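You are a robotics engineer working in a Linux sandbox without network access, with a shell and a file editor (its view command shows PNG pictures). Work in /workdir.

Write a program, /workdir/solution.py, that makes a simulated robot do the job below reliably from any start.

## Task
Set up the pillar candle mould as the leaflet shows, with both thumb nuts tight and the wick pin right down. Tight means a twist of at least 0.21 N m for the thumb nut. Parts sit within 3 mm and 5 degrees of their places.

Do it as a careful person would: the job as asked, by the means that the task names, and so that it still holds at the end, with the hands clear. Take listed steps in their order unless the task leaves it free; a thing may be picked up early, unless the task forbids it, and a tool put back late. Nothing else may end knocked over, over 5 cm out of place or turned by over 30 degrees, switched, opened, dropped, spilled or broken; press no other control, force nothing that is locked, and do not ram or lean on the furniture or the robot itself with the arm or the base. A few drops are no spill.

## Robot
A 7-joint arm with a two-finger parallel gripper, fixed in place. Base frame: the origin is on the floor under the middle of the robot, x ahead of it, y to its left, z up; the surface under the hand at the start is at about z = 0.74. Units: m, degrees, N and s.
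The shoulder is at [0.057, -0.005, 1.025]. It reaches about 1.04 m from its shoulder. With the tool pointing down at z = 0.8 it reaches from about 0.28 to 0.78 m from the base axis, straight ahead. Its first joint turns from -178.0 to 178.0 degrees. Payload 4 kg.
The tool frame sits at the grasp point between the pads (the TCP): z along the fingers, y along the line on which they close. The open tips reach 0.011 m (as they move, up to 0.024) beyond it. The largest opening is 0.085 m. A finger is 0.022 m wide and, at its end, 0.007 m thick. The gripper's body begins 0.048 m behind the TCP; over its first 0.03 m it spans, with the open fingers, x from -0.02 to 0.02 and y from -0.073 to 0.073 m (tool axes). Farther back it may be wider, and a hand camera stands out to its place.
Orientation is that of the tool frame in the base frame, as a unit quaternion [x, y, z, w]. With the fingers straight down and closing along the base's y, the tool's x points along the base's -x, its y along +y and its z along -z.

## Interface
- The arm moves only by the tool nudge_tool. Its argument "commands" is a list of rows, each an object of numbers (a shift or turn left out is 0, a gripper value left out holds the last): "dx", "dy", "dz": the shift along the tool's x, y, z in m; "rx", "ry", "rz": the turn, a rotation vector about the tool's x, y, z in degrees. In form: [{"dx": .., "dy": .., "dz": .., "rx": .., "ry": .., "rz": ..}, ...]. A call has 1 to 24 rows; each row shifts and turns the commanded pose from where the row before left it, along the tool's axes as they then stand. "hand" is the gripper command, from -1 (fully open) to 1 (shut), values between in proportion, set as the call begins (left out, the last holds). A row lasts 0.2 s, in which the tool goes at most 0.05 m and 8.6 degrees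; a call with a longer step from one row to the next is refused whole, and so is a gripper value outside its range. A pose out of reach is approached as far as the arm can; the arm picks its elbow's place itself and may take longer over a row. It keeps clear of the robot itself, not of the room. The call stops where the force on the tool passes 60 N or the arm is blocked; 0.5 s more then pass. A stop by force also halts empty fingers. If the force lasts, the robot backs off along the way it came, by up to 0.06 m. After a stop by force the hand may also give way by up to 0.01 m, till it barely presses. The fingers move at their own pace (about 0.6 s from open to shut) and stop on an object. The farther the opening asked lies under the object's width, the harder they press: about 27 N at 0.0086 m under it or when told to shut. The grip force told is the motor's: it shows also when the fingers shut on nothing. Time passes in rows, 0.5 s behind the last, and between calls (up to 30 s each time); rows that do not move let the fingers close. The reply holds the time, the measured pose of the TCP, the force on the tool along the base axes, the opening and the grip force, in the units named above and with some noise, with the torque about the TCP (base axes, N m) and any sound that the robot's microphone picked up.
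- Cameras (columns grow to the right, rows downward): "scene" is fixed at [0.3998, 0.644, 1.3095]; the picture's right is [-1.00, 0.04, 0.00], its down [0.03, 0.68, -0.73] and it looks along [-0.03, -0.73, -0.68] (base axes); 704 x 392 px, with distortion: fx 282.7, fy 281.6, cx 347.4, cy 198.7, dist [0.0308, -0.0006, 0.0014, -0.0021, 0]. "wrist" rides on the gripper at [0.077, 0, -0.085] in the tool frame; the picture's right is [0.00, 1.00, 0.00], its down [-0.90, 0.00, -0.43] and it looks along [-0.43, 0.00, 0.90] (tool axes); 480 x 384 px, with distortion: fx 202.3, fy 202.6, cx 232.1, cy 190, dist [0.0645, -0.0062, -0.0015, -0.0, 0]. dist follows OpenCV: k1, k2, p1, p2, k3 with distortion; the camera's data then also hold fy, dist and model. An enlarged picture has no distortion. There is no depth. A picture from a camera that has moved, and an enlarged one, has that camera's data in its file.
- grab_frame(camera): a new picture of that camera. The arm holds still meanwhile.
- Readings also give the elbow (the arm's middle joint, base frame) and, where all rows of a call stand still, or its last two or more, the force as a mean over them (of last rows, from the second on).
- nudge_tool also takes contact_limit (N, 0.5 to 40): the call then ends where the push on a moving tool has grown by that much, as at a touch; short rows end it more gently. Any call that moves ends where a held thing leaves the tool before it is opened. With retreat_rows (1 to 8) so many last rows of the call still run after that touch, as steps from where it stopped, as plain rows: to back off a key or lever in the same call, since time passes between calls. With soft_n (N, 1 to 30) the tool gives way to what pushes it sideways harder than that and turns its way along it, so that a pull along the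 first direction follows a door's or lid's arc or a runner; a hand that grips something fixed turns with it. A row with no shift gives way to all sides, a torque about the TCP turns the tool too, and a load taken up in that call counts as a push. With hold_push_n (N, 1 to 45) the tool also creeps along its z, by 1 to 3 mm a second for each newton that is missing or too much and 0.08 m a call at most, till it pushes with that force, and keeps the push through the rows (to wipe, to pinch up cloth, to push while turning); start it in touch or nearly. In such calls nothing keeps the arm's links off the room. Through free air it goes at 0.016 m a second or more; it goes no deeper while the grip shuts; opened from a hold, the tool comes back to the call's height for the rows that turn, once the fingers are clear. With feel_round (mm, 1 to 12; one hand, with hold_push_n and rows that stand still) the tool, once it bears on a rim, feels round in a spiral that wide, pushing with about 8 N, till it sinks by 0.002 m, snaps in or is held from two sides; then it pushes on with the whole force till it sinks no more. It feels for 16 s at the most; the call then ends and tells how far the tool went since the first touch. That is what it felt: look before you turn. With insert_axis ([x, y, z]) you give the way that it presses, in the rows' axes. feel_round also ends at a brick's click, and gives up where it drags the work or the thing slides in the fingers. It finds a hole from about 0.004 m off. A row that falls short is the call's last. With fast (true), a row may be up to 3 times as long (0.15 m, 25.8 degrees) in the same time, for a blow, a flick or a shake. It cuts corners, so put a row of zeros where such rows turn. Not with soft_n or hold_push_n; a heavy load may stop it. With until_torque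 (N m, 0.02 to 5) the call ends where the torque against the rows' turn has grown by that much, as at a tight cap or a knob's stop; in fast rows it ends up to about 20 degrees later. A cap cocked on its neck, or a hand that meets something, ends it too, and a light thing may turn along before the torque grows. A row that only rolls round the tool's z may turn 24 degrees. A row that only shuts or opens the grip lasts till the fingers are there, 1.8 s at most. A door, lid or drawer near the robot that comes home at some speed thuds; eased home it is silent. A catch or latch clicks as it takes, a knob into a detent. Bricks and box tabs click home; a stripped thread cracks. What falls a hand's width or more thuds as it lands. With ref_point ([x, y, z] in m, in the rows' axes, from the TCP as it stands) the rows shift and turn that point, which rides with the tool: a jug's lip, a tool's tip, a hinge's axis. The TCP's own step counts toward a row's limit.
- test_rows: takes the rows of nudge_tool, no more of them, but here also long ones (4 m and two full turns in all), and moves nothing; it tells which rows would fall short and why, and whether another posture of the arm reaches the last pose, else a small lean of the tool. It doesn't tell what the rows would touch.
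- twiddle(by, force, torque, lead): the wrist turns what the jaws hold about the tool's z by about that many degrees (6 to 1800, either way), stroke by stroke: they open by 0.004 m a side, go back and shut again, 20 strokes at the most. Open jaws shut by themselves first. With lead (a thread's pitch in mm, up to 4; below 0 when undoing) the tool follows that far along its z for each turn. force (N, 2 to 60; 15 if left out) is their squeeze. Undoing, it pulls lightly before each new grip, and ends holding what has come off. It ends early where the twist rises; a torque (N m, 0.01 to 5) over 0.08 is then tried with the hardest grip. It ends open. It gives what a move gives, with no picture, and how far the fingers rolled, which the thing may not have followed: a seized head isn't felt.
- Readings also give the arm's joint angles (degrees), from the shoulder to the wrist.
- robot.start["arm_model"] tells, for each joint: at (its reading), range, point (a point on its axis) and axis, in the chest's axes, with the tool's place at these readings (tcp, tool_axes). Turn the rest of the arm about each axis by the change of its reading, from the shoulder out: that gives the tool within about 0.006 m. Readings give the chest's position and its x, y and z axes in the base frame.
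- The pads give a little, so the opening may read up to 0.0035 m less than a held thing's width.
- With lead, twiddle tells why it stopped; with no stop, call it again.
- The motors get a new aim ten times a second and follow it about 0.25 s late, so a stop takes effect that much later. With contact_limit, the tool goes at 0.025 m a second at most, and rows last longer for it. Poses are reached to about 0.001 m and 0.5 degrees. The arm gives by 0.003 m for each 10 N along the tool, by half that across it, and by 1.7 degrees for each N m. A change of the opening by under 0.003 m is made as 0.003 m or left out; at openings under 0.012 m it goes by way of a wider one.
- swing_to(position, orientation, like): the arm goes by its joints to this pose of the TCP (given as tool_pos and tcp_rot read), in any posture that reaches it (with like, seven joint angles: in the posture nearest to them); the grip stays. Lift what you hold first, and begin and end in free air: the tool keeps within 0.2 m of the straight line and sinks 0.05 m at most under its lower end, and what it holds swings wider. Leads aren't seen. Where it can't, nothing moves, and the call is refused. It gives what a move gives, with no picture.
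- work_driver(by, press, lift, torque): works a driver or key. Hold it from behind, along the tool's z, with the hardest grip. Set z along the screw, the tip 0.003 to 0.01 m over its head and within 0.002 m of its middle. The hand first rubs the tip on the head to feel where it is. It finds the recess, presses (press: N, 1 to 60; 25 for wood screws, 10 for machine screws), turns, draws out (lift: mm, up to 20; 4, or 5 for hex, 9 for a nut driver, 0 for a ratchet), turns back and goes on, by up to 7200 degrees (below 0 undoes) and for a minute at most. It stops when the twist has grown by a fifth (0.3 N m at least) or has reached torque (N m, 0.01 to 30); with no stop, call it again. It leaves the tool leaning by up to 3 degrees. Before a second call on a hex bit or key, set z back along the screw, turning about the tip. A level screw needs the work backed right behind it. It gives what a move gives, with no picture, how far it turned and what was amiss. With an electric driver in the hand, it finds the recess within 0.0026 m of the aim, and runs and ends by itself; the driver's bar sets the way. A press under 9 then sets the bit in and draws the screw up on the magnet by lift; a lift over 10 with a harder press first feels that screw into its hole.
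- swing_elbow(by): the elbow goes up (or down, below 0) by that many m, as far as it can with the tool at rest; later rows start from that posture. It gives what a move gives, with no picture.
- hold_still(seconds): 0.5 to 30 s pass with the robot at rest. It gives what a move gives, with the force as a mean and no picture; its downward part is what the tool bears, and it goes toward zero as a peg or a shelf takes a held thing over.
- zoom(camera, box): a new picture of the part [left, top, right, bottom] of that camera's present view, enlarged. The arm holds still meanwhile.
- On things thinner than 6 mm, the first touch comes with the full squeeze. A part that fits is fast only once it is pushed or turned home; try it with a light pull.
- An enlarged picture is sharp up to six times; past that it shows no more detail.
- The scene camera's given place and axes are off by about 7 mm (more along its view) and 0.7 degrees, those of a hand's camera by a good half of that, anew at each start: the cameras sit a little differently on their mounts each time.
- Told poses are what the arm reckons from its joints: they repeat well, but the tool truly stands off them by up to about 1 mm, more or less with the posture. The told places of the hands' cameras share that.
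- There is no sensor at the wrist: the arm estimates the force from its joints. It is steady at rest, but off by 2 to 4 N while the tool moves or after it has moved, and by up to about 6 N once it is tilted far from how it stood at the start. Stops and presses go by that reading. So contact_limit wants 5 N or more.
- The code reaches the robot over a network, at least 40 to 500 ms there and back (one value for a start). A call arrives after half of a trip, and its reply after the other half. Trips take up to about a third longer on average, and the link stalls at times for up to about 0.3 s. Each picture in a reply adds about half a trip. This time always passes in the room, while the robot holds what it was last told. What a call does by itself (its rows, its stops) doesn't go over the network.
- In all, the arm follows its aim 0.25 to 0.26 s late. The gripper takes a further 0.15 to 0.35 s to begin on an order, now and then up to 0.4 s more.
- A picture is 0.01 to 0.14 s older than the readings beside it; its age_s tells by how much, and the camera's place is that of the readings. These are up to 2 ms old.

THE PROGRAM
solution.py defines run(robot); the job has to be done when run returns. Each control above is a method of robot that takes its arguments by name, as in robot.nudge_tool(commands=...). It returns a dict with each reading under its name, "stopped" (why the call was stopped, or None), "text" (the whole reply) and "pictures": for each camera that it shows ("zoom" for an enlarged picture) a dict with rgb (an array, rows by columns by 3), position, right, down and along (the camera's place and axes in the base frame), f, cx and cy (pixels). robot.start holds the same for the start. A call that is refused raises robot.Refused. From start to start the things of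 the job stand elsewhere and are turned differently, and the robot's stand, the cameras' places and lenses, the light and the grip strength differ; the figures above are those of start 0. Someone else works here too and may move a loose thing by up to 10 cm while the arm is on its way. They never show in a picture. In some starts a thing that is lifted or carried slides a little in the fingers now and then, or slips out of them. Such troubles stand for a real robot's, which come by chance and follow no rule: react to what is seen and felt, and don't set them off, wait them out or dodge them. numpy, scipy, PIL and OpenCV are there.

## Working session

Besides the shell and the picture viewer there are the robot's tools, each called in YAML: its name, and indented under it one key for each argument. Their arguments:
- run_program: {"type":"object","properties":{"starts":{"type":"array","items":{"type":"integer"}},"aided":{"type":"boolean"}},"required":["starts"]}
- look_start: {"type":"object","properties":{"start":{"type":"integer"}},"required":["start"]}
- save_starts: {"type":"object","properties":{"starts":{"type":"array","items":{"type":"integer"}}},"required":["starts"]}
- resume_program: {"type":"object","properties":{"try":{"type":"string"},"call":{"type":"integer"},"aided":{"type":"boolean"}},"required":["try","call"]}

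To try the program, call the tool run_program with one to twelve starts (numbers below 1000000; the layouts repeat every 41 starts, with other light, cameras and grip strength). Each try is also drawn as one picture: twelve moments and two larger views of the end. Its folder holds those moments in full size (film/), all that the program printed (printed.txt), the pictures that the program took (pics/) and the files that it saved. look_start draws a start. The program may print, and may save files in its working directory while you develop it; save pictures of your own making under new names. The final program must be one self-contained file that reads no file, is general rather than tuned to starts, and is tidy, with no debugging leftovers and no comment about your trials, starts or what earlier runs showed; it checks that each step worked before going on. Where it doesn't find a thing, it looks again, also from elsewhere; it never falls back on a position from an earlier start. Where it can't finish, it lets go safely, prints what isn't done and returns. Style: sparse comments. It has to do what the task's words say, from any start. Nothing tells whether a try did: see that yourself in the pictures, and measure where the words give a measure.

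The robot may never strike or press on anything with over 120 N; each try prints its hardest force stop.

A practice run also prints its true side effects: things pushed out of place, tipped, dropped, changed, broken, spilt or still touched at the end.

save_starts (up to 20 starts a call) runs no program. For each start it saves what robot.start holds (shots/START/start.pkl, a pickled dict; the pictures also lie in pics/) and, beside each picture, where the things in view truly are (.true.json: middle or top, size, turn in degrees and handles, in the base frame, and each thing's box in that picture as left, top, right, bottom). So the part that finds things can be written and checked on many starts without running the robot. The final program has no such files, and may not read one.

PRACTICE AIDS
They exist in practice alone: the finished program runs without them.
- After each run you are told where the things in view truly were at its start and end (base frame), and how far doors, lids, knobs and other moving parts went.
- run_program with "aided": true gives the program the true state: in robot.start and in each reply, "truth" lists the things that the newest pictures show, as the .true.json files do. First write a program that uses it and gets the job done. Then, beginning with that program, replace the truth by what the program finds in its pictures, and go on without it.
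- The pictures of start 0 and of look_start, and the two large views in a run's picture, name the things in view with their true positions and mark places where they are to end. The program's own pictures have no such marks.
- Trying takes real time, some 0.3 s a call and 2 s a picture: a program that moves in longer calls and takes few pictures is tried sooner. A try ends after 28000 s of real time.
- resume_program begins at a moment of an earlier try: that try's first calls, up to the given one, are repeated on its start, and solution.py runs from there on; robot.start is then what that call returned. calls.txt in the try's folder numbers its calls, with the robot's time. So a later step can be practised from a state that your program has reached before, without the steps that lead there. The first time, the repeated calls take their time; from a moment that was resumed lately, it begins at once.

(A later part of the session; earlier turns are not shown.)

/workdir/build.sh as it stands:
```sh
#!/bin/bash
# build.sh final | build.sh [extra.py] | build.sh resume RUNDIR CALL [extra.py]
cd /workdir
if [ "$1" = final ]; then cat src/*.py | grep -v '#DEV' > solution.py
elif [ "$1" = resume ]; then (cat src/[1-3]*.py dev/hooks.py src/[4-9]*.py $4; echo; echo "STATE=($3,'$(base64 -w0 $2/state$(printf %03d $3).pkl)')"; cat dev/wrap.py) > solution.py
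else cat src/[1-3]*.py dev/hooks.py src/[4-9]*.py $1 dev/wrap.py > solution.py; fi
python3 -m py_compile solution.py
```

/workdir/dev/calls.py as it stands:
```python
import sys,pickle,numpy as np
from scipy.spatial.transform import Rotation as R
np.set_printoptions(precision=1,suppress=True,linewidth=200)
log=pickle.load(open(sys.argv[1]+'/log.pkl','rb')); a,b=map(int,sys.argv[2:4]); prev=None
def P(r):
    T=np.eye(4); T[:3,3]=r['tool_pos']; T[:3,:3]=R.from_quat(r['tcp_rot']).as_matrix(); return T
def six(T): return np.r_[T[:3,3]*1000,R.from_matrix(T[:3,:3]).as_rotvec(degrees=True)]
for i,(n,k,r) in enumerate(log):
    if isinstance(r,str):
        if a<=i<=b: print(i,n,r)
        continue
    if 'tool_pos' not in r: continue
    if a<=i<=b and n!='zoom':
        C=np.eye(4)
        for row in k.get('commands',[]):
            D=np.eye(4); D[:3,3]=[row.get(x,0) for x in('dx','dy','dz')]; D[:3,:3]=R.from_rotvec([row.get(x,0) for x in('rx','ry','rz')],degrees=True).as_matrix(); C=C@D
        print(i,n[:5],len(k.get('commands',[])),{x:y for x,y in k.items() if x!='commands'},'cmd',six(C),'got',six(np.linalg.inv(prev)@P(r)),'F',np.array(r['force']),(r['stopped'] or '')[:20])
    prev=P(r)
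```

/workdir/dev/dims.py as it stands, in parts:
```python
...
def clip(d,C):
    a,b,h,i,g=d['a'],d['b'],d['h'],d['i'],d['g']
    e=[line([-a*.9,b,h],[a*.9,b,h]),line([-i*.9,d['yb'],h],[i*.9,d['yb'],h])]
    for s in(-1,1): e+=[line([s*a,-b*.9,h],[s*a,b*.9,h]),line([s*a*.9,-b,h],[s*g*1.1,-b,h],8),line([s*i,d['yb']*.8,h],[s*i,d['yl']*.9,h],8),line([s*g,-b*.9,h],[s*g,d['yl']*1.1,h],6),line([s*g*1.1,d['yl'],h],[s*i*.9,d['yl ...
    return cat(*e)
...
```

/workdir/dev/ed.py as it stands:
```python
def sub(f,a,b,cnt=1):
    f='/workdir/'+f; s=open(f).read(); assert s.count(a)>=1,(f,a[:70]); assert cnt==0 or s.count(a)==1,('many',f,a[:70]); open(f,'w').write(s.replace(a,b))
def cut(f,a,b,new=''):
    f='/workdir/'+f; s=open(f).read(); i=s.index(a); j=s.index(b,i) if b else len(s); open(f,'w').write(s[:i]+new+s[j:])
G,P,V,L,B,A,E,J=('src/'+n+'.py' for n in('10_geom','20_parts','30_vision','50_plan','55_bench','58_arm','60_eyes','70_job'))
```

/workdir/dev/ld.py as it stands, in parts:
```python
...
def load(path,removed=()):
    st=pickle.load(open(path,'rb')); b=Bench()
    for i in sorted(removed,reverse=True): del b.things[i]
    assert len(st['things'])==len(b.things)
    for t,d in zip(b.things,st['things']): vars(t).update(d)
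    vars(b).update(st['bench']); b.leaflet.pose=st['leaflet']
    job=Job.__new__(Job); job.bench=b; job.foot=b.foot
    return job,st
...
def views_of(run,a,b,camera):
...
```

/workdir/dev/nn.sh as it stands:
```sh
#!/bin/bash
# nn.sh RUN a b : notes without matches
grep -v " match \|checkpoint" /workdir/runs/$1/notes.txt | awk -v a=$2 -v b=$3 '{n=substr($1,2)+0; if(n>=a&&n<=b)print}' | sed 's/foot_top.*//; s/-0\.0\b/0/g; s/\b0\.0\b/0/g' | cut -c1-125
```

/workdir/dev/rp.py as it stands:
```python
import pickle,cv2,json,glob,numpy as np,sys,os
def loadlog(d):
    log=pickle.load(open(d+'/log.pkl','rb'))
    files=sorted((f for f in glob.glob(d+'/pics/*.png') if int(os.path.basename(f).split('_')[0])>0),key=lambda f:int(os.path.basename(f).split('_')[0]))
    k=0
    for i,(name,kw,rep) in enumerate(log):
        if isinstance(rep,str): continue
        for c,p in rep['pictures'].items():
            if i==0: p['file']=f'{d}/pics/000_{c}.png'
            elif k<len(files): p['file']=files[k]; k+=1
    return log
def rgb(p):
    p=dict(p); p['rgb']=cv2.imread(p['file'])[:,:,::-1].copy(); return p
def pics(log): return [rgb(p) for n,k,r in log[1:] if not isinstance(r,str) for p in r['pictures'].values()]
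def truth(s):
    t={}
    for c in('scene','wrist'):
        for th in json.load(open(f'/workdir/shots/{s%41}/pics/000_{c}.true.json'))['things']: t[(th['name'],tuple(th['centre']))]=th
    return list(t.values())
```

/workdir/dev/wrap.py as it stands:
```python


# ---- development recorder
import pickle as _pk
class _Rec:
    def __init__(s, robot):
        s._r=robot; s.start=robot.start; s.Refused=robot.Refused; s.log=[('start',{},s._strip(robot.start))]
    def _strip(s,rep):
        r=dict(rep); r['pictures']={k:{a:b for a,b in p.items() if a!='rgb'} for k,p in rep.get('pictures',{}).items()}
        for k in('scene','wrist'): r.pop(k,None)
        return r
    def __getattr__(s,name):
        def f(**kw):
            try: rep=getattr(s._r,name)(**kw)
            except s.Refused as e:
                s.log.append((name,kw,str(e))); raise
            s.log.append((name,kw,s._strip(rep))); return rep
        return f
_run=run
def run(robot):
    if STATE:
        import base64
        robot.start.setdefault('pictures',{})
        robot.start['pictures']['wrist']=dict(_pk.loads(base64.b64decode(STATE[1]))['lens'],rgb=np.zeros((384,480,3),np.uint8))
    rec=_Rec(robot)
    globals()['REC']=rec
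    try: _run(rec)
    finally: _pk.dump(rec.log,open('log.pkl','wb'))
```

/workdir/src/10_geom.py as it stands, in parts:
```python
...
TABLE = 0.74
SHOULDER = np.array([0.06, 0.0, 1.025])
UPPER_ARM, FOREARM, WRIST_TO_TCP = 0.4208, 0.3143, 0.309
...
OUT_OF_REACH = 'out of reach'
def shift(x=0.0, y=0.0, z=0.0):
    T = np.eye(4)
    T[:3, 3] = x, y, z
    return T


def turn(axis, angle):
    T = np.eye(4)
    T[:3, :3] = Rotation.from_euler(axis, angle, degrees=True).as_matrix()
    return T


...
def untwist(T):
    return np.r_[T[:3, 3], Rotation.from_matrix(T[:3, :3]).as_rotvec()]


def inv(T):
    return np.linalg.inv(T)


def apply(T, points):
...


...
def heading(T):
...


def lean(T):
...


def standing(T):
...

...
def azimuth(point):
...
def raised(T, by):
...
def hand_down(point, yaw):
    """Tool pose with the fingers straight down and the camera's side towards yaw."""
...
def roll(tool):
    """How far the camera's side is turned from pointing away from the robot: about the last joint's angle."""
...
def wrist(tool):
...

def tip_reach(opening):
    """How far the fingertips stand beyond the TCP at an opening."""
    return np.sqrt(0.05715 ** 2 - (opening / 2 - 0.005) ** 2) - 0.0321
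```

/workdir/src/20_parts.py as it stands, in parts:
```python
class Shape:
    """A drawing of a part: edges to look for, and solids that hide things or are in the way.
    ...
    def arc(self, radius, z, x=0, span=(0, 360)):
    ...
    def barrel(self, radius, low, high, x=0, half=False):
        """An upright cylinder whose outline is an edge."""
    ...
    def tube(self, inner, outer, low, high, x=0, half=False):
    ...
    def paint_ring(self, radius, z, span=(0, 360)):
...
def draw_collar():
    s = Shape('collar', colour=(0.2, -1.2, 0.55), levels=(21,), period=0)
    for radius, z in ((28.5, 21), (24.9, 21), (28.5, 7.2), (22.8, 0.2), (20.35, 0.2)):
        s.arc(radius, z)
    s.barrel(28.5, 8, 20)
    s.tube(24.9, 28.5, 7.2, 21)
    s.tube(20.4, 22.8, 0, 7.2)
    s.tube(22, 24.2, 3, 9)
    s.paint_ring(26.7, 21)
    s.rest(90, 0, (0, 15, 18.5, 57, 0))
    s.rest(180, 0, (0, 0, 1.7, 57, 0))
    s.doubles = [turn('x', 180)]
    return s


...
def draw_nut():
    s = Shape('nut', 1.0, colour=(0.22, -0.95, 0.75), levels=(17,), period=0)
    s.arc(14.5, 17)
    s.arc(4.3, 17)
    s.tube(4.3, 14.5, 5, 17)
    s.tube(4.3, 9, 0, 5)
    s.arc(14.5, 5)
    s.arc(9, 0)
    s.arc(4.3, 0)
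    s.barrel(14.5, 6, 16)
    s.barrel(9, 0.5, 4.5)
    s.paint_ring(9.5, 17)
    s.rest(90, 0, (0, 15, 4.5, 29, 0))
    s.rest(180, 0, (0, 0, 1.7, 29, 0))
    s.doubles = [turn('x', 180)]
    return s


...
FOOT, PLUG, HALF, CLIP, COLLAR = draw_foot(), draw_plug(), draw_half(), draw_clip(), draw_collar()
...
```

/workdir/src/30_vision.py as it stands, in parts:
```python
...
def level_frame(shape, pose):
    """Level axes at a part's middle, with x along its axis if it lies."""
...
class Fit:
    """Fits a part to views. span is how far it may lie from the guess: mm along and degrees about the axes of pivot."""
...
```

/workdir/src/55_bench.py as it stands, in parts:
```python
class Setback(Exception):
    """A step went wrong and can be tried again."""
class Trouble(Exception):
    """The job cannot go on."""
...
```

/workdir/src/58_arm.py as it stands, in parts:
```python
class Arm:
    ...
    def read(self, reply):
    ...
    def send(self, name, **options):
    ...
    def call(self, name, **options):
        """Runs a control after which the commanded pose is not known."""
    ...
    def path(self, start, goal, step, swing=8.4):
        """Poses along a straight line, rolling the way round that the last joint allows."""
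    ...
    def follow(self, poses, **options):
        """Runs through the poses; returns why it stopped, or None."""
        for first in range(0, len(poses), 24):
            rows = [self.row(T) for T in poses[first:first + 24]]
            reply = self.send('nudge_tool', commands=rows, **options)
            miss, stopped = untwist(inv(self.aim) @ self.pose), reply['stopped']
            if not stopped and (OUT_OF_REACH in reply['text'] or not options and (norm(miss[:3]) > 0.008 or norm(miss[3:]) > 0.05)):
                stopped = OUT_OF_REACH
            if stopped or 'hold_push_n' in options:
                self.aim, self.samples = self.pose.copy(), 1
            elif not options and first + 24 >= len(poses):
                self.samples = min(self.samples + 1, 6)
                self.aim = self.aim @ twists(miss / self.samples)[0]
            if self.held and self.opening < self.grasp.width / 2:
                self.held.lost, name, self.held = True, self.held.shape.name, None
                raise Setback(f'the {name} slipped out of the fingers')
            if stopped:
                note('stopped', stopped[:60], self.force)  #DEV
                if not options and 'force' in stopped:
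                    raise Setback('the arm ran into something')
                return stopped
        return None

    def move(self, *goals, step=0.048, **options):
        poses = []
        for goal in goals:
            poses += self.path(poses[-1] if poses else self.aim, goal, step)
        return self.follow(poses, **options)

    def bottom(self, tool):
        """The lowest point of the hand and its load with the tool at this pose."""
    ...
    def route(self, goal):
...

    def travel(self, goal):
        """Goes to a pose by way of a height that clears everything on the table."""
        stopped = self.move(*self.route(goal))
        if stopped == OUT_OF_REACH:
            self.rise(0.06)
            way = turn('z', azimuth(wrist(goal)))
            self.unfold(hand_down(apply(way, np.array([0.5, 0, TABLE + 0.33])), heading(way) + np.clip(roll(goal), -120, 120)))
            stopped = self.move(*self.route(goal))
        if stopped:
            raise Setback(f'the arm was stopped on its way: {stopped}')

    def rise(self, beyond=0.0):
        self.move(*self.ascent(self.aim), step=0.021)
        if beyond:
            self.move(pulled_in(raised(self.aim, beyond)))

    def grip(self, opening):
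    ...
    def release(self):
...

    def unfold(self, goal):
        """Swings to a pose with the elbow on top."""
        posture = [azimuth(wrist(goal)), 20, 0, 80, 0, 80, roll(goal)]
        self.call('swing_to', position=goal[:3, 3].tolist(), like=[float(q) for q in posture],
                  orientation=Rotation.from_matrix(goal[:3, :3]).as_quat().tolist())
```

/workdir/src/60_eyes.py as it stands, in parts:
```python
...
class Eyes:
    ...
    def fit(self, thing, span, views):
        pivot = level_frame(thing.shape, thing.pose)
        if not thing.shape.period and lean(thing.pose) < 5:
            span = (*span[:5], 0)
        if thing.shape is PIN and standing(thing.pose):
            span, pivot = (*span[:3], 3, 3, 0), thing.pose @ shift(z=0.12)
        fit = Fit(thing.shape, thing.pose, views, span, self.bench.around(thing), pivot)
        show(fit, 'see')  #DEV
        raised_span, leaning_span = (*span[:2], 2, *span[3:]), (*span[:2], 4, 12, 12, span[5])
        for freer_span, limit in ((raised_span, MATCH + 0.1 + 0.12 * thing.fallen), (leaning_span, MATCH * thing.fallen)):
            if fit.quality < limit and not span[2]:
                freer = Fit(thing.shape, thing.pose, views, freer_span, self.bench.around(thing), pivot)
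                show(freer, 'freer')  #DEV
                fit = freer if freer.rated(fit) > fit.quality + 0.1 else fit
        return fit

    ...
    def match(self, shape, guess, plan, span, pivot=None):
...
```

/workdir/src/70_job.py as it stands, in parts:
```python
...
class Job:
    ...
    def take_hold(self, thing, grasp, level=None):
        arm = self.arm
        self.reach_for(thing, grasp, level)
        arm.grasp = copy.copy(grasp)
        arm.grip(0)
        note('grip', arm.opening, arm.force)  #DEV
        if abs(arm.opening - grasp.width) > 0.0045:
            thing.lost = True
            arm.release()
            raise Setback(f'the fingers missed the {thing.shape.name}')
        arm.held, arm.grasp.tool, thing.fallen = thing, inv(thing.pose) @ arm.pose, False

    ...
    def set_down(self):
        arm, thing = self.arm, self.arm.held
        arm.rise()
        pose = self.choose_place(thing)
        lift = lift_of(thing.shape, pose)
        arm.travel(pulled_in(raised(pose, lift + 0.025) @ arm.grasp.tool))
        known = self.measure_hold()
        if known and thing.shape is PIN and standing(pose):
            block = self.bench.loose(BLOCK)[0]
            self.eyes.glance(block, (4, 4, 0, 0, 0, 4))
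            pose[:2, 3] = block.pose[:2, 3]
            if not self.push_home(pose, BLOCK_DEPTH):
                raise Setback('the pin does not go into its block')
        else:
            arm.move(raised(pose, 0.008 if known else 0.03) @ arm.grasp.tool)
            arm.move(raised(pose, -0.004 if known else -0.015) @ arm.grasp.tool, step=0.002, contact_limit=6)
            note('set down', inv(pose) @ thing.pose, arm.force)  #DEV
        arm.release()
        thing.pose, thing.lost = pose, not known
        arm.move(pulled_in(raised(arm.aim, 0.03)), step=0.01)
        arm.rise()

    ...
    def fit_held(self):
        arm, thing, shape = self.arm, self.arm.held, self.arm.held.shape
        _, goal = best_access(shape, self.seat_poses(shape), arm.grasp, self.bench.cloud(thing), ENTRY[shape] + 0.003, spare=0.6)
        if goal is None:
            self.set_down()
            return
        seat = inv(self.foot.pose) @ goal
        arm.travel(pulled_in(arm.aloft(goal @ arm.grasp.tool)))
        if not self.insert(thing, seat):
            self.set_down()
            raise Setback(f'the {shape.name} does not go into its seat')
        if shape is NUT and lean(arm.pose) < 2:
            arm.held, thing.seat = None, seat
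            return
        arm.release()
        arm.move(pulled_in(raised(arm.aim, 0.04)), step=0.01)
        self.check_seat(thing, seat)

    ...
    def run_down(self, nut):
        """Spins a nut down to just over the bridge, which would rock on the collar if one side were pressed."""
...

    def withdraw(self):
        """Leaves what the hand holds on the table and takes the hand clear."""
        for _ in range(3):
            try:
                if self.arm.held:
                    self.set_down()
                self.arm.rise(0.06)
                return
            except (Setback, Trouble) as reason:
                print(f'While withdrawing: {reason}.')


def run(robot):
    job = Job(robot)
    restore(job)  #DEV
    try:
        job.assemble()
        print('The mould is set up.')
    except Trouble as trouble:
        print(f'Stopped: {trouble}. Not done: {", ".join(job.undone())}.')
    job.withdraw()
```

```bash
cd /workdir; cat > /tmp/e.py <<'E'
exec(open('/workdir/dev/ed.py').read())
sub(P,"s.arc(4.3, 0)","s.arc(5.35, 0)")
E
python3 /tmp/e.py
cat > dev/t_col.py <<'E'
from ld import *
def mk(top,ri,low):
    s = Shape('collar', colour=(0.2, -1.2, 0.55), levels=(top,), period=0)
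    for radius, z in ((28.5, top), (ri, top), (28.5, low), (22.8, 0.2), (20.35, 0.2)): s.arc(radius, z)
    s.barrel(28.5, 8, 20); s.tube(ri, 28.5, low, top); s.tube(20.4, 22.8, 0, 7.2); s.tube(22, 24.2, 3, 9)
    return s
cases=[]
for run in sorted(glob.glob('/workdir/runs/02[0125]_*')):
    if not os.path.exists(run+'/notes.txt'): continue
    sts=sorted(glob.glob(run+'/state*.pkl'))
    for line in open(run+'/notes.txt'):
        m=re.match(r'#(\d+) o\d+ see collar q(\S+) .*tilt=0',line)
        if not m: continue
        c=int(m[1]); st=pickle.load(open(sts[1],'rb'))
        v=views_of(run,c,c,st['camera'])
        t=[t for t in v[0].truth['things'] if t['name']=='pouring collar'] if isinstance(v[0].truth,dict) else [t for t in v[0].truth if t['name']=='pouring collar']
        if t[0]['centre'][2]>0.76: continue
        cases.append((run[-11:],c,float(m[2]),v,shift(*t[0]['centre'][:2],TABLE)))
print(len(cases), np.round([c[2] for c in cases],2))
for top,ri,low in ((21,24.9,7.2),(20.6,24.9,7.2),(20.3,24.9,7.2),(20.6,25.2,7.2),(20.6,24.6,7.2),(20.6,24.9,6.8)):
    s=mk(top,ri,low); f=[Fit(s,T,v,(3,3,0,0,0,0)) for _,_,_,v,T in cases]; g=[Fit(s,T,v,(3,3,2,0,0,0)) for _,_,_,v,T in cases]
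    q=np.array([a.quality for a in f]); print(top,ri,low,'q %.2f min %.2f'%(q.mean(),q.min()),'free q %.2f dz %.2f+-%.2f'%(np.mean([a.quality for a in g]),np.mean([a.pose[2,3]-TABLE for a in g])*1e3,np.std([a.pose[2,3]-TABLE for a in g])*1e3))
E
cd dev; python3 t_col.py
```

```text
34 [0.8  0.08 0.07 0.6  0.52 0.   0.   0.79 0.45 0.83 0.57 0.81 0.64 0.82
 0.69 0.78 0.76 0.84 0.65 0.83 0.69 0.76 0.48 0.01 0.02 0.79 0.8  0.47
 0.77 0.57 0.8  0.58 0.79 0.7 ]
21 24.9 7.2 q 0.78 min 0.00 free q 0.85 dz -0.41+-0.30
20.6 24.9 7.2 q 0.81 min 0.00 free q 0.83 dz -0.08+-0.26
20.3 24.9 7.2 q 0.77 min 0.00 free q 0.80 dz 0.17+-0.27
20.6 25.2 7.2 q 0.64 min 0.00 free q 0.68 dz -0.33+-0.29
20.6 24.6 7.2 q 0.66 min 0.00 free q 0.68 dz 0.12+-0.27
20.6 24.9 6.8 q 0.82 min 0.00 free q 0.84 dz -0.12+-0.26
```

```bash
cd /workdir; cat > /tmp/e.py <<'E'
exec(open('/workdir/dev/ed.py').read())
sub(P,"levels=(21,), period=0)\n    for radius, z in ((28.5, 21), (24.9, 21), (28.5, 7.2),","levels=(20.6,), period=0)\n    for radius, z in ((28.5, 20.6), (24.9, 20.6), (28.5, 6.8),")
sub(P,"s.tube(24.9, 28.5, 7.2, 21)\n    s.tube(20.4, 22.8, 0, 7.2)","s.tube(24.9, 28.5, 6.8, 20.6)\n    s.tube(20.4, 22.8, 0, 6.8)")
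sub(P,"s.paint_ring(26.7, 21)","s.paint_ring(26.7, 20.6)")
sub(G,"def tip_reach(opening):",'''def tool_at(joints):
    """The tool's pose at these joint angles, roughly."""
    T = shift(*SHOULDER)
    for axis, angle, length in zip('zyzyzyz', joints * np.array([1, 1, -1, 1, -1, 1, -1]), (0, 0, UPPER_ARM, 0, FOREARM, 0, WRIST_TO_TCP)):
        T = T @ turn(axis, angle) @ shift(z=length)
    return T @ turn('z', 180)


def tip_reach(opening):''')
E
python3 /tmp/e.py; python3 - <<'E'
import pickle,numpy as np
exec(open('/workdir/src/10_geom.py').read())
log=pickle.load(open('/workdir/runs/025_start12/log.pkl','rb'))
for i in (0,10,563,584,593,621,666):
    r=log[i][2]
    if 'tool_pos' not in r: continue
    T=shift(*r['tool_pos']); T[:3,:3]=Rotation.from_quat(r['tcp_rot']).as_matrix()
    print(i,r['joint angles'],untwist(inv(T)@tool_at(r['joint angles'])).round(3))
E
```

```text
0 [61.0, 4.1, -0.4, 88.5, 0.1, 87.3, 118.6] [-0.001 -0.001 -0.001 -0.001  0.    -0.   ]
563 [22.6, 58.5, 47.3, 44.1, -39.8, 83.5, -78.7] [-0.001  0.005 -0.009 -0.001 -0.001  0.   ]
584 [64.2, 29.0, 2.0, 127.0, -74.6, -45.9, 22.9] [ 0.001  0.001 -0.     0.001  0.    -0.001]
593 [17.4, 65.4, -46.8, 39.3, -160.3, -106.8, 132.6] [ 0.006 -0.005  0.005  0.    -0.    -0.001]
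621 [-48.6, 109.3, -153.5, 117.8, -96.5, -117.2, 175.4] [ 0.015  0.003  0.017  0.002 -0.     0.   ]
666 [-21.2, 82.5, -116.7, 77.7, -92.3, -117.5, 175.5] [ 0.017 -0.003  0.01  -0.001 -0.001  0.   ]
```

```bash
cd /workdir; cat > /tmp/e.py <<'E'
exec(open('/workdir/dev/ed.py').read())
cut(A,"    def unfold(self, goal):",None,'''    def swing(self, goal, posture):
        self.call('swing_to', position=goal[:3, 3].tolist(), like=[float(q) for q in posture],
                  orientation=Rotation.from_matrix(goal[:3, :3]).as_quat().tolist())

    def unfold(self, goal):
        """Swings to a pose with the elbow on top; a wrist that is bent the wrong way is first turned over, high up."""
        posture = np.array([azimuth(wrist(goal)), 20, 0, 80, 0, 80, roll(goal)])
        if self.joints[5] < 0:
            for stage in (np.r_[posture[0], 10, 0, 70, np.clip(self.joints[4:], -170, 170)], np.r_[posture[0], 10, 0, 70, posture[4:]]):
                for joints in np.linspace(self.joints, stage, int(abs(stage - self.joints).max() / 40) + 2)[1:]:
                    self.swing(tool_at(joints), joints)
        self.swing(goal, posture)


''')
cut(A,"    def travel(self, goal):","    def rise(self",'''    def travel(self, goal):
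        """Goes to a pose by way of a height that clears everything on the table."""
        flipped = self.joints[5] < 0 and abs(self.joints[4]) > 90
        stopped = OUT_OF_REACH if flipped else self.move(*self.route(goal))
        if stopped == OUT_OF_REACH:
            self.rise(0.06)
            way = turn('z', azimuth(wrist(goal)))
            self.unfold(hand_down(apply(way, np.array([0.5, 0, TABLE + 0.33])), heading(way) + np.clip(roll(goal), -120, 120)))
            stopped = self.move(*self.route(goal))
        if stopped:
            raise Setback(f'the arm was stopped on its way: {stopped}')

''')
sub(A,"""            if self.held and self.opening < self.grasp.width / 2:
                self.held.lost, name, self.held = True, self.held.shape.name, None
                raise Setback(f'the {name} slipped out of the fingers')
""","""            if 'left the tool' in (stopped or ''):
                self.send('hold_still', seconds=0.6)
            self.check_hold()
""")
sub(A,"    def move(self, *goals",'''    def check_hold(self):
        if self.held and self.opening < self.grasp.width / 2:
            self.held.lost, name, self.held = True, self.held.shape.name, None
            raise Setback(f'the {name} slipped out of the fingers')

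    def move(self, *goals''')
sub(A,"""orientation=Rotation.from_matrix(goal[:3, :3]).as_quat().tolist())
""","""orientation=Rotation.from_matrix(goal[:3, :3]).as_quat().tolist())
        self.check_hold()
""")
sub(E,"""        pivot = level_frame(thing.shape, thing.pose)
        if not thing.shape.period""","""        pivot, level = level_frame(thing.shape, thing.pose), not span[2]
        if thing.shape is HALF and lean(thing.pose) > 45:
            span = (*span[:2], 1, 14, 0, span[5])
        if not thing.shape.period""")
sub(E,"if fit.quality < limit and not span[2]:","if fit.quality < limit and level:")
sub(J,"thing.pose, thing.lost = pose, not known","thing.pose, thing.lost, thing.fallen = pose, not known, not standing(pose)")
sub(J,"""        arm.grasp = copy.copy(grasp)
        arm.grip(0)
""","""        arm.grasp = copy.copy(grasp)
        if thing.shape is HALF and grasp.width > 0.05:
            # The wall of a half that lies flanges down is steep enough to hold only right at the flanges.
            arm.grip(0.057)
            arm.move(raised(arm.aim, -0.006), step=0.001, contact_limit=6)
        arm.grip(0)
""")
E
python3 /tmp/e.py; tail -c 300 src/58_arm.py; head -c 100 src/60_eyes.py; ls runs/025_start12/state* | tr '\n' ' ' | sed 's/runs.025_start12.state//g'
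```

```text
, 10, 0, 70, np.clip(self.joints[4:], -170, 170)], np.r_[posture[0], 10, 0, 70, posture[4:]]):
                for joints in np.linspace(self.joints, stage, int(abs(stage - self.joints).max() / 40) + 2)[1:]:
                    self.swing(tool_at(joints), joints)
        self.swing(goal, posture)


AREA, WIDE_AREA = ((0.2, -0.42), (0.98, 0.62)), ((0.2, -0.72), (0.98, 0.72))
IN_BLOCK = shift(z=0.00000.pkl 025.pkl 035.pkl 045.pkl 053.pkl 064.pkl 067.pkl 080.pkl 093.pkl 106.pkl 124.pkl 137.pkl 138.pkl 207.pkl 219.pkl 232.pkl 250.pkl 256.pkl 269.pkl 288.pkl 298.pkl 311.pkl 322.pkl 335.pkl 338.pkl 341.pkl 351.pkl 369.pkl 380.pkl 393.pkl 396.pkl 400.pkl 410.pkl 413.pkl 426.pkl 429.pkl 500.pkl 505.pkl 518.pkl 522.pkl 564.pkl 570.pkl 572.pkl 591.pkl 609.pkl 623.pkl 633.pkl 644.pkl 655.pkl 665.pkl 668.pkl 671.pkl 674.pkl 677.pkl 680.pkl 
```

```bash
cd /workdir; cat > /tmp/e.py <<'E'
exec(open('/workdir/dev/ed.py').read())
cut(J,"    def withdraw(self):","def run(robot)",'''    def let_go(self):
        """Lowers the held part straight down till it bears on something."""
        arm = self.arm
        arm.move(raised(arm.aim, TABLE - 0.01 - arm.bottom(arm.aim)), step=0.004, contact_limit=6)
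        arm.release()

    def withdraw(self):
        """Leaves what the hand holds on the table and takes the hand clear."""
        for leave in (self.set_down, self.set_down, self.let_go):
            try:
                if self.arm.held:
                    leave()
                self.arm.rise(0.06)
                return
            except (Setback, Trouble) as reason:
                print(f'While withdrawing: {reason}.')


''')
E
python3 /tmp/e.py; ./build.sh resume runs/025_start12 668
```

```text
(no output)
```

resume_program:
  try: "025_start12"
  call: 668
  aided: true

```text
start 12: the program ran to its end; ended at 1882 s after 122 calls; force stops 0; side effects: pm half1 was dropped, not set down; picture: runs/026_start12/film.png
truly, at the start (base frame, m): mould foot middle [0.598, 0.196, 0.81], turned -101.0 degrees; mould plug middle [0.459, -0.019, 0.751], turned 155.0 degrees; mould half middle [0.449, 0.353, 0.78], turned 122.0 degrees; mould clip middle [0.65, 0.029, 0.77], turned -66.0 degrees; mould half middle [0.595, 0.363, 0.78], turned -46.0 degrees; mould clip middle [0.692, 0.071, 0.77], turned -89.0 degrees; pouring collar middle [0.723, 0.16, 0.75], turned -120.0 degrees; mould bridge middle [0.495, 0.173, 0.751], turned -86.0 degrees; wick pin middle [0.73, -0.018, 0.81], turned -116.0 degrees; thumb nut middle [0.549, 0.053, 0.748], turned -107.0 degrees; thumb nut middle [0.584, -0.087, 0.748], turned -18.0 degrees
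truly, at the end (base frame, m): mould foot middle [0.598, 0.196, 0.81], turned -101.0 degrees; mould plug middle [0.599, 0.196, 0.767], turned 121.0 degrees; mould half middle [0.596, 0.183, 0.8], turned -100.0 degrees; mould clip middle [0.559, 0.204, 0.786], turned 79.0 degrees; mould half middle [0.601, 0.211, 0.8], turned 80.0 degrees; mould clip middle [0.638, 0.19, 0.786], turned -100.0 degrees; pouring collar middle [0.598, 0.197, 0.843], turned -75.0 degrees; mould bridge middle [0.598, 0.196, 0.865], turned -101.0 degrees; wick pin middle [0.598, 0.196, 0.831], turned -85.0 degrees; thumb nut middle [0.609, 0.255, 0.874], turned -168.0 degrees; thumb nut middle [0.587, 0.137, 0.875], turned 104.0 degrees; pin block middle [0.73, -0.02, 0.76], turned -116.0 degrees; leaflet middle [0.935, 0.129, 0.873], turned -77.0 degrees
Trying again: the robot refused a move: it found no way there; nothing moved.
Trying again: the nut slipped out of the fingers.
The mould is set up.
```

```bash
cd /workdir; dev/nn.sh 026_start12 668 720 | grep -v " own \| rival \|freer" | cut -c1-130 | head -30; python3 - <<'E'
import pickle
log=pickle.load(open('runs/026_start12/log.pkl','rb'))
for i,(n,k,r) in enumerate(log[:26]):
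    if n!='zoom':
        if isinstance(r,str): print(i,n,[round(a) for a in k['like']],r[:80])
        else: print(i,n,len(k.get('commands',[])),[round(a) for a in k.get('like',[])],r['tool_pos'],r['joint angles'],r['gripper_width'],(r['stopped'] or '')[:50])
E
```

```text
#669 stopped out of reach [0.5 0.2 1.0]
#675 SETBACK the robot refused a move: it found no way there; nothing moved
#677 o1 held nut q0.30 n156 d <0 0.1 2.6|0 0.2 0> err[2.0 0.7 9.3] tilt=0 
#677 o2 held nut q0.90 n146 d <-1.8 0 -6.4|0.1 0 0> err[0.1 0.6 0.3] tilt=0 
#678 o3 see foot q0.93 n197 d <-0.8 0 0|0 0 -0.1> err[0.2 -0.1 0] tilt=0 
#680 o4 held nut q0.89 n146 d <0 0 0|0 0 0> err[0.7 0 0.8] tilt=0 
#680 o5 held nut q0.89 n146 d <0 0 -0.1|0.1 0.1 0> err[0.8 0 0.7] tilt=0 
#682 stopped stopped in row 7: the force on the tool changed by as much a [-2.2 0.4 2.2]
#682 in 0 0 7 [0.4 -0.2 0.1]mm [-2.2 0.4 2.2]
#684 o6 see nut q0.78 n177 d <-0.3 0.6 0|0 0 0> err[0.4 0.5 0.3] tilt=0 
#684 twiddle {'by': 1800} None 980 6 slack 4.08 [0.2 -0.2 23.1]mm
#686 o7 see nut q0.77 n178 d <0.1 -0.2 -0.3|0 0 0> err[0.5 0.3 -0.2] tilt=0 
#686 twiddle {'by': np.float64(1122.4000000000324)} None 900 6 slack 0.625 [0.1 0.1 24.8]mm
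#688 o8 see nut q0.79 n176 d <0 -0.7 -0.3|0 0 0> err[0.4 -0.3 -1.1] tilt=0 
#688 twiddle {'by': np.float64(222.40000000003238)} None 222 3 slack -0.342 [0 0 25.2]mm
#688 plan nut 0
#692 o9 see nut q0.89 n171 d <0.4 0.5 0|0 0 0> err[0.3 -0.5 0.5] tilt=0 
#694 o10 see nut q0.81 n177 d <0.4 0.4 0|0 0 0> err[0.7 -0.1 0.5] tilt=0 
#696 down [0 0.1 0.3]mm [-1.1 -0.8 1.3]
#697 grip 0.03 [-0.2 -0.7 0.4]
#698 o11 held nut q0.86 n147 d <0.1 -0.5 0|0 0 -1.3> err[1.8 -0.1 0.5] tilt=0 
#701 SETBACK the nut slipped out of the fingers
#703 o12 see nut q0.17 n149 d <1.7 -4.3 0|0 0 0> err[-26.5 -11.9 32.1] tilt=0 
#712 o14 found nut q0.86 n881 d <-0.2 -0.6 0|0 0 0> err[0.5 0.6 0.5] tilt=0 
#714 o15 see nut q0.89 n168 d <-0.3 0.2 0|0 0 0> err[0.3 0.8 0.5] tilt=0 
#714 plan nut 1.32
#717 o16 see nut q0.89 n167 d <0.2 -0.1 0|0 0 0> err[0.9 -0.6 0.5] tilt=0 
#719 o17 see nut q0.75 n171 d <0.4 0.1 0|0 0 0> err[1.3 -0.5 0.5] tilt=0 
0 start 0 [] [0.5813, 0.0739, 0.9655] [-21.1, 77.2, -115.6, 74.8, -96.6, -117.6, 175.4] 0.03 
1 nudge_tool 2 [] [0.5786, 0.0752, 0.9855] [-21.1, 74.5, -115.1, 73.7, -98.6, -117.6, 175.3] 0.03 
2 swing_to 0 [-9, 53, -77, 72, -99, -118, 174] [0.5995, 0.0292, 1.0434] [-6.0, 51.6, -70.2, 71.0, -101.5, -113.5, 174.3] 0.03 
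3 swing_to 0 [4, 32, -38, 71, -99, -118, 172] [0.5552, -0.0689, 1.2383] [5.7, 32.1, -35.9, 70.3, -99.0, -116.8, 171.7] 0.03 
4 swing_to 0 [17, 10, 0, 70, -99, -118, 170] [0.3757, -0.1886, 1.4286] [16.3, 10.1, -0.2, 70.0, -98.5, -117.6, 170.1] 0.03 
5 swing_to 0 [16, 10, 0, 70, -79, -78, 148] [0.5625, -0.1603, 1.563] [14.8, 10.3, -2.2, 69.6, -78.4, -78.5, 148.3] 0.03 
6 swing_to 0 [16, 10, 0, 70, -59, -39, 126] [0.6861, 0.013, 1.6328] [16.1, 9.9, -0.2, 70.1, -59.3, -38.0, 126.4] 0.0297 
7 swing_to [16, 10, 0, 70, -39, 1, 105] it found no way there; nothing moved
8 nudge_tool 22 [] [0.59, 0.1375, 0.9274] [42.4, 46.1, 55.4, 76.0, -37.4, 76.9, 89.7] 0.0297 
11 nudge_tool 2 [] [0.5885, 0.1392, 0.9109] [42.4, 46.8, 54.4, 77.8, -37.9, 74.5, 90.7] 0.0297 
13 nudge_tool 2 [] [0.5885, 0.1385, 0.9058] [42.3, 47.1, 54.2, 78.3, -38.1, 73.7, 90.9] 0.0297 
14 nudge_tool 7 [] [0.5876, 0.1391, 0.8963] [42.3, 47.5, 53.5, 79.2, -38.3, 72.4, 91.1] 0.0297 stopped in row 7: the force on the tool changed by
15 twiddle 0 [] [0.5868, 0.1373, 0.8929] [41.9, 47.2, 52.7, 80.2, -38.4, 71.2, -169.0] 0.0446 
17 twiddle 0 [] [0.5869, 0.1376, 0.8911] [39.9, 45.5, 47.1, 80.1, -33.6, 68.7, -172.3] 0.0446 
19 twiddle 0 [] [0.5874, 0.1374, 0.8906] [21.5, 39.6, 12.0, 79.1, -8.2, 62.0, -53.2] 0.0446 
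21 nudge_tool 2 [] [0.5874, 0.1372, 0.9209] [21.6, 37.6, 12.3, 76.9, -7.7, 66.0, -53.5] 0.0446 
22 nudge_tool 1 [] [0.5874, 0.1372, 0.9204] [21.6, 37.7, 12.3, 76.9, -7.7, 66.0, -53.5] 0.0446 
23 nudge_tool 9 [] [0.5494, 0.053, 0.9203] [4.4, 31.2, -2.7, 88.4, 1.7, 60.2, 7.6] 0.0446 
25 nudge_tool 9 [] [0.5501, 0.0535, 0.7865] [4.4, 42.9, -2.3, 96.1, 2.0, 40.9, 7.3] 0.0446 
```

```bash
cd /workdir; cat > /tmp/e.py <<'E'
exec(open('/workdir/dev/ed.py').read())
cut(A,"        if self.joints[5] < 0:\n","        self.swing(goal, posture)",'''        stages = np.clip(self.joints[4:], -170, 170), (0, -20, roll(goal)), (0, 20, roll(goal))
        for stage in stages if self.joints[5] < 0 else ():
            stage = np.r_[posture[0], 10, 0, 70, stage]
            for joints in np.linspace(self.joints, stage, int(abs(stage - self.joints).max() / 48) + 2)[1:]:
                self.swing(tool_at(joints), joints)
''')
E
python3 /tmp/e.py; sed -n '/def unfold/,$p' src/58_arm.py
cat > dev/x_stop.py <<'E'


_ns = Job.next_step
def _ns2(self):
    if STOP(self): raise Trouble('dev stop')
    return _ns(self)
Job.next_step = _ns2
E
(cat dev/x_stop.py; echo "STOP = lambda j: len(j.bench.fitted(NUT)) > 0") > /tmp/x.py; ./build.sh resume runs/025_start12 668 /tmp/x.py
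```

```text
    def unfold(self, goal):
        """Swings to a pose with the elbow on top; a wrist that is bent the wrong way is first turned over, high up."""
        posture = np.array([azimuth(wrist(goal)), 20, 0, 80, 0, 80, roll(goal)])
        stages = np.clip(self.joints[4:], -170, 170), (0, -20, roll(goal)), (0, 20, roll(goal))
        for stage in stages if self.joints[5] < 0 else ():
            stage = np.r_[posture[0], 10, 0, 70, stage]
            for joints in np.linspace(self.joints, stage, int(abs(stage - self.joints).max() / 48) + 2)[1:]:
                self.swing(tool_at(joints), joints)
        self.swing(goal, posture)
```

resume_program:
  try: "025_start12"
  call: 668
  aided: true

```text
start 12: the program ran to its end; ended at 1379 s after 18 calls; force stops 0; side effects: pm nut1 is still touched; pm half1 was dropped, not set down; picture: runs/027_start12/film.png
truly, at the start (base frame, m): mould foot middle [0.598, 0.196, 0.81], turned -101.0 degrees; mould plug middle [0.459, -0.019, 0.751], turned 155.0 degrees; mould half middle [0.449, 0.353, 0.78], turned 122.0 degrees; mould clip middle [0.65, 0.029, 0.77], turned -66.0 degrees; mould half middle [0.595, 0.363, 0.78], turned -46.0 degrees; mould clip middle [0.692, 0.071, 0.77], turned -89.0 degrees; pouring collar middle [0.723, 0.16, 0.75], turned -120.0 degrees; mould bridge middle [0.495, 0.173, 0.751], turned -86.0 degrees; wick pin middle [0.73, -0.018, 0.81], turned -116.0 degrees; thumb nut middle [0.549, 0.053, 0.748], turned -107.0 degrees; thumb nut middle [0.584, -0.087, 0.748], turned -18.0 degrees
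truly, at the end (base frame, m): mould foot middle [0.596, 0.195, 0.81], turned -102.0 degrees; mould plug middle [0.596, 0.195, 0.767], turned 120.0 degrees; mould half middle [0.593, 0.181, 0.8], turned -102.0 degrees; mould clip middle [0.556, 0.203, 0.786], turned 78.0 degrees; mould half middle [0.599, 0.209, 0.8], turned 78.0 degrees; mould clip middle [0.635, 0.187, 0.786], turned -102.0 degrees; pouring collar middle [0.596, 0.196, 0.843], turned -76.0 degrees; mould bridge middle [0.596, 0.194, 0.865], turned -102.0 degrees; wick pin middle [0.73, -0.018, 0.81], turned -116.0 degrees; thumb nut middle [0.55, 0.054, 0.748], turned -107.0 degrees; thumb nut middle [0.587, 0.137, 0.968], turned 66.0 degrees; pin block middle [0.73, -0.02, 0.76], turned -116.0 degrees; leaflet middle [0.935, 0.129, 0.873], turned -77.0 degrees
Stopped: dev stop. Not done: nut, nut, pin.
```

```bash
cd /workdir; dev/nn.sh 027_start12 668 720 | cut -c1-130 | head -30; python3 - <<'E'
import pickle
log=pickle.load(open('runs/027_start12/log.pkl','rb'))
for i,(n,k,r) in enumerate(log[:26]):
    if n!='zoom':
        if isinstance(r,str): print(i,n,[round(a) for a in k['like']],r[:80])
        else: print(i,n,len(k.get('commands',[])),[round(a) for a in k.get('like',[])],r['tool_pos'],r['joint angles'],r['force'],(r['stopped'] or '')[:50])
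E
```

```text
#669 stopped out of reach [0.2 0.3 1.5]
#679 o1 held nut q0.29 n155 d <0 0.1 2.7|-0.1 0.1 0> err[2.4 0.9 9.4] tilt=0 
#679 o2 held nut q0.91 n146 d <-1.8 0 -6.4|0.1 0 0> err[0.6 0.8 0.3] tilt=0 
#680 o3 see foot q0.95 n197 d <-0.5 -0.6 0|0 0 -0.1> err[0.6 -0.8 0] tilt=0 
#682 o4 held nut q0.88 n146 d <0 0 0|0 0 0> err[0.4 -0.2 0.7] tilt=0 
#682 o5 held nut q0.88 n146 d <0 0 0|0.1 0 0> err[0.4 -0.2 0.7] tilt=0 
#684 stopped stopped in row 7: the force on the tool changed by as much a [-2.1 0.8 3.2]
#684 in 0 0 7 [0.2 0.2 -0.1]mm [-2.1 0.8 3.2]
0 start 0 [] [0.5813, 0.0739, 0.9655] [-21.1, 77.2, -115.6, 74.8, -96.6, -117.6, 175.4] [0.1, 1.3, -0.5] 
1 nudge_tool 2 [] [0.5787, 0.0752, 0.9848] [-21.1, 74.6, -115.1, 73.8, -98.5, -117.6, 175.3] [0.2, 0.3, 1.5] 
2 swing_to 0 [-9, 53, -77, 73, -98, -118, 174] [0.5999, 0.029, 1.0427] [-6.0, 51.6, -70.2, 71.1, -101.5, -113.4, 174.1] [-2.2, 0.1, -0.4] 
3 swing_to 0 [4, 32, -38, 71, -98, -118, 172] [0.555, -0.0691, 1.2382] [5.5, 32.2, -36.2, 70.3, -98.9, -116.9, 172.2] [-1.3, 0.9, 0.1] 
4 swing_to 0 [17, 10, 0, 70, -98, -118, 170] [0.3752, -0.1888, 1.4293] [16.6, 9.9, 0.1, 70.3, -98.4, -117.5, 170.0] [-0.9, 1.9, 1.8] 
5 swing_to 0 [17, 10, 0, 70, -66, -85, 134] [0.5109, -0.1583, 1.6232] [16.5, 10.1, 0.1, 70.0, -65.6, -85.1, 133.5] [-2.2, 0.2, 3.3] 
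6 swing_to 0 [17, 10, 0, 70, -33, -52, 97] [0.6082, 0.0242, 1.7291] [14.6, 9.9, -2.2, 70.1, -32.5, -52.4, 97.4] [-3.8, 0.3, 4.0] 
7 swing_to 0 [17, 10, 0, 70, 0, -20, 61] [0.6837, 0.186, 1.6478] [14.3, 10.1, -2.6, 70.1, 0.2, -20.4, 61.3] [-2.7, 0.1, 3.3] 
8 swing_to 0 [17, 10, 0, 70, 0, 20, 61] [0.7183, 0.1964, 1.4403] [15.5, 10.1, -1.1, 69.6, 0.1, 20.7, 60.9] [-2.0, -0.8, 2.3] 
9 swing_to 0 [17, 20, 0, 80, 0, 80, 61] [0.4834, 0.1263, 1.0699] [14.4, 18.3, -3.1, 80.0, 1.2, 81.9, 60.0] [1.1, 0.7, 0.2] 
10 nudge_tool 5 [] [0.5882, 0.1378, 0.9274] [13.8, 37.6, -1.0, 75.1, 0.5, 67.4, 62.7] [-3.1, 1.0, 0.8] 
13 nudge_tool 2 [] [0.5872, 0.1398, 0.912] [14.0, 38.5, -1.1, 76.6, 0.6, 65.1, 62.5] [-0.1, 0.9, 1.6] 
15 nudge_tool 2 [] [0.5885, 0.1386, 0.9067] [13.8, 38.9, -1.2, 76.9, 0.6, 64.4, 62.6] [-0.4, 1.0, 0.7] 
16 nudge_tool 7 [] [0.5879, 0.1392, 0.8961] [13.9, 39.5, -1.2, 77.8, 0.7, 62.8, 62.5] [-2.1, 0.8, 3.2] stopped in row 7: the force on the tool changed by
17 nudge_tool 2 [] [0.5883, 0.1398, 0.922] [14.1, 38.0, -1.1, 75.4, 0.8, 66.8, 61.8] [-1.1, -0.1, 0.3] 
18 nudge_tool 2 [] [0.5882, 0.1395, 0.9824] [13.9, 35.2, -1.5, 68.9, 0.9, 76.0, 61.8] [0.8, -0.9, -0.2] 
```

```bash
cd /workdir; cat > /tmp/e.py <<'E'
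exec(open('/workdir/dev/ed.py').read())
sub(J,"""            arm.held, thing.seat = None, seat
            return
""","""            arm.held, thing.seat = None, seat
            self.run_down(thing)
            return
""")
E
python3 /tmp/e.py; (cat dev/x_stop.py; echo "STOP = lambda j: len(j.bench.fitted(HALF)) > 0") > /tmp/x.py; ./build.sh resume runs/025_start12 80 /tmp/x.py
```

```text
(no output)
```

resume_program:
  try: "025_start12"
  call: 80
  aided: true

```text
start 12: the program ran to its end; ended at 274 s after 67 calls; force stops 0; side effects: none; picture: runs/028_start12/film.png
truly, at the start (base frame, m): mould foot middle [0.598, 0.196, 0.81], turned -101.0 degrees; mould plug middle [0.459, -0.019, 0.751], turned 155.0 degrees; mould half middle [0.449, 0.353, 0.78], turned 122.0 degrees; mould clip middle [0.65, 0.029, 0.77], turned -66.0 degrees; mould half middle [0.595, 0.363, 0.78], turned -46.0 degrees; mould clip middle [0.692, 0.071, 0.77], turned -89.0 degrees; pouring collar middle [0.723, 0.16, 0.75], turned -120.0 degrees; mould bridge middle [0.495, 0.173, 0.751], turned -86.0 degrees; wick pin middle [0.73, -0.018, 0.81], turned -116.0 degrees; thumb nut middle [0.549, 0.053, 0.748], turned -107.0 degrees; thumb nut middle [0.584, -0.087, 0.748], turned -18.0 degrees
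truly, at the end (base frame, m): mould foot middle [0.598, 0.196, 0.81], turned -101.0 degrees; mould plug middle [0.598, 0.196, 0.767], turned 121.0 degrees; mould half middle [0.601, 0.21, 0.8], turned 80.0 degrees; mould clip middle [0.65, 0.029, 0.77], turned -66.0 degrees; mould half middle [0.469, -0.016, 0.78], turned 120.0 degrees; mould clip middle [0.692, 0.071, 0.77], turned -89.0 degrees; pouring collar middle [0.723, 0.16, 0.75], turned -120.0 degrees; mould bridge middle [0.495, 0.173, 0.751], turned -86.0 degrees; thumb nut middle [0.549, 0.053, 0.748], turned -107.0 degrees; thumb nut middle [0.584, -0.087, 0.748], turned -18.0 degrees; pin block middle [0.73, -0.019, 0.76], turned -116.0 degrees; leaflet middle [0.935, 0.129, 0.873], turned -77.0 degrees
Stopped: dev stop. Not done: collar, nut, nut, pin, clip, clip, bridge, half, half.
```

```bash
cd /workdir; dev/nn.sh 028_start12 80 150 | grep -v " own \| rival \|freer" | cut -c1-130 | head -40; python3 dev/calls.py runs/028_start12 7 13
```

```text
#80 plan half inf
#80 plan half 0.625
#84 o1 see half q0.82 n287 d <-0.6 0.1 -0.4|-0.5 0 0.2> err[0.3 -0.7 -0.1] tilt=90 
#86 o2 see half q0.74 n341 d <0 0.3 -0.5|-0.4 0 -0.1> err[0.3 -0.4 -0.5] tilt=90 
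#88 down [-0.3 -0.6 1.1]mm [-0.3 -2.2 2.1]
#91 grip 0.0541 [0.6 -1.5 2.7]
#92 o5 held half q0.70 n195 d <-0.1 -0.1 0|-0.5 -0.4 0.1> err[-0.4 -0.6 0.1] tilt=90 
#94 plan half 6.15
#96 o6 held half q0.53 n215 d <0 0.1 2.2|0 1.4 0> err[0.8 -0.5 -2.8] tilt=94 
#96 o7 held half q0.84 n221 d <0 0 5.4|0.1 3.8 0.1> err[0.7 -0.7 0.4] tilt=94 
#98 stopped stopped in row 7: the force on the tool changed by as much a [0.1 -0.1 2.7]
#98 set down <-0.3 -0.5 -0.4|-0.1 0 0.1> [0.1 -0.1 2.7]
#101 plan half 6.15
#105 o8 see half q0.84 n303 d <1.0 0.4 -0.3|-0.1 0 -0.1> err[0.7 -0.5 -0.4] tilt=90 
#107 o9 see half q0.71 n321 d <-0.2 0 -0.9|0 0 0> err[0.5 -0.4 -1.0] tilt=90 
#109 down [0.3 -0.5 0.8]mm [-1.0 0.5 2.8]
#112 grip 0.0541 [-1.5 0.2 5.2]
#113 o13 held half q0.74 n249 d <0.7 0.4 0|0.1 -1.2 0.2> err[1.2 0.8 0] tilt=90 
#115 plan half 0
#118 o14 held half q0.74 n253 d <0 -0.1 0.1|0.1 0 -0.1> err[0 -1.3 0.3] tilt=1 
#118 o15 held half q0.91 n248 d <0.7 0.1 0.4|-0.4 0.9 0.2> err[0.7 -1.0 0.6] tilt=1 
#120 stopped stopped in row 7: the force on the tool changed by as much a [-2.3 -0.1 2.4]
#120 set down <-0.2 -0.1 -0.1|0 0.2 -0.1> [-2.3 -0.1 2.4]
#123 plan half 0
#126 o16 see half q0.82 n247 d <-0.5 -0.3 0|0 0 0.1> err[-0.4 -0.7 0] tilt=0 
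#128 o17 see half q0.83 n212 d <-0.1 0.2 0|0 0 0> err[-0.6 -0.6 0] tilt=0 
#130 down [-0.4 0.1 1.0]mm [-1.9 -1.1 1.8]
#131 grip 0.0056 [-1.4 -0.5 2.0]
#132 o18 held half q0.78 n156 d <0.1 -0.5 0|0 0 0.2> err[0.8 -0.6 0] tilt=0 
#135 o19 held half q0.90 n163 d <0 0 0.2|0.1 0.2 0.1> err[0.5 -0.2 0.1] tilt=0 
#135 o20 held half q0.89 n165 d <-0.2 0.1 0.5|0.1 0.2 0.1> err[0.3 -0.1 0.4] tilt=0 
#136 o21 see foot q0.87 n395 d <-0.6 -0.3 0|0 0 -0.1> err[0.4 -0.9 0] tilt=0 
#138 o22 held half q0.88 n166 d <0 0 0|0 0 0> err[1.2 -1.0 -0.4] tilt=0 
#138 o23 held half q0.89 n163 d <-0.2 0 0.2|0 0 0> err[1.0 -1.0 -0.1] tilt=0 
#142 in 0 0 7 [0.4 -0.2 -0.1]mm [-2.8 0.4 5.9]
#145 o24 see half q0.81 n179 d <0.2 0.2 0|0 0 0.2> err[-0.1 -0.3 0] tilt=0 
#145 seated half <0.2 0.2 0|0 0 0.2>
7 nudge 1 {} cmd [-0.3  0.   5.2  0.5  0.   0.2] got [-0.6 -0.5  5.   0.7  0.1  0.1] F [-1.  -0.2  0.8] 
8 nudge 7 {'contact_limit': 8} cmd [-1.6 -0.  20.6 -0.  -0.   0.1] got [-0.9  0.6 20.7 -0.1  0.1  0.5] F [-0.3 -2.2  2.1] 
9 nudge 1 {'hand': -0.3411764705882352} cmd [0. 0. 0. 0. 0. 0.] got [ 0.1  0.1 -0.1  0.  -0.   0. ] F [-0.3 -2.2  2.1] 
10 nudge 7 {'contact_limit': 6} cmd [-0.5  0.   6.   0.   0.   0. ] got [-0.6 -0.3  5.7  0.  -0.   0. ] F [-0.1 -1.1  1.8] 
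11 nudge 1 {'hand': 1.0} cmd [0. 0. 0. 0. 0. 0.] got [-0.1 -0.3 -1.1  0.  -0.   0. ] F [ 0.6 -1.5  2.7] 
13 nudge 2 {} cmd [  0.9   0.  -10.    0.    0.    0. ] got [ 0.3  0.2 -8.8  0.  -0.   0. ] F [-1.4 -0.8 -2.9] 
```

```bash
cd /workdir; ./build.sh; rm -rf bak/src_i; cp -r src bak/src_i; cat dev/sum.py
```

```text
import sys,re
for d in sys.argv[1:]:
    print('==',d)
    for l in open(d+'/notes.txt'):
        m=re.match(r'#(\d+)',l)
        if m and int(m[1])>26 and re.search('SETBACK|found|set down|passed|TROUBLE',l) and 'injected' not in l:
            print(re.sub(r' d <.*?>| o\d+|foot_top_z=| <.*','',l.strip())[:100])
```

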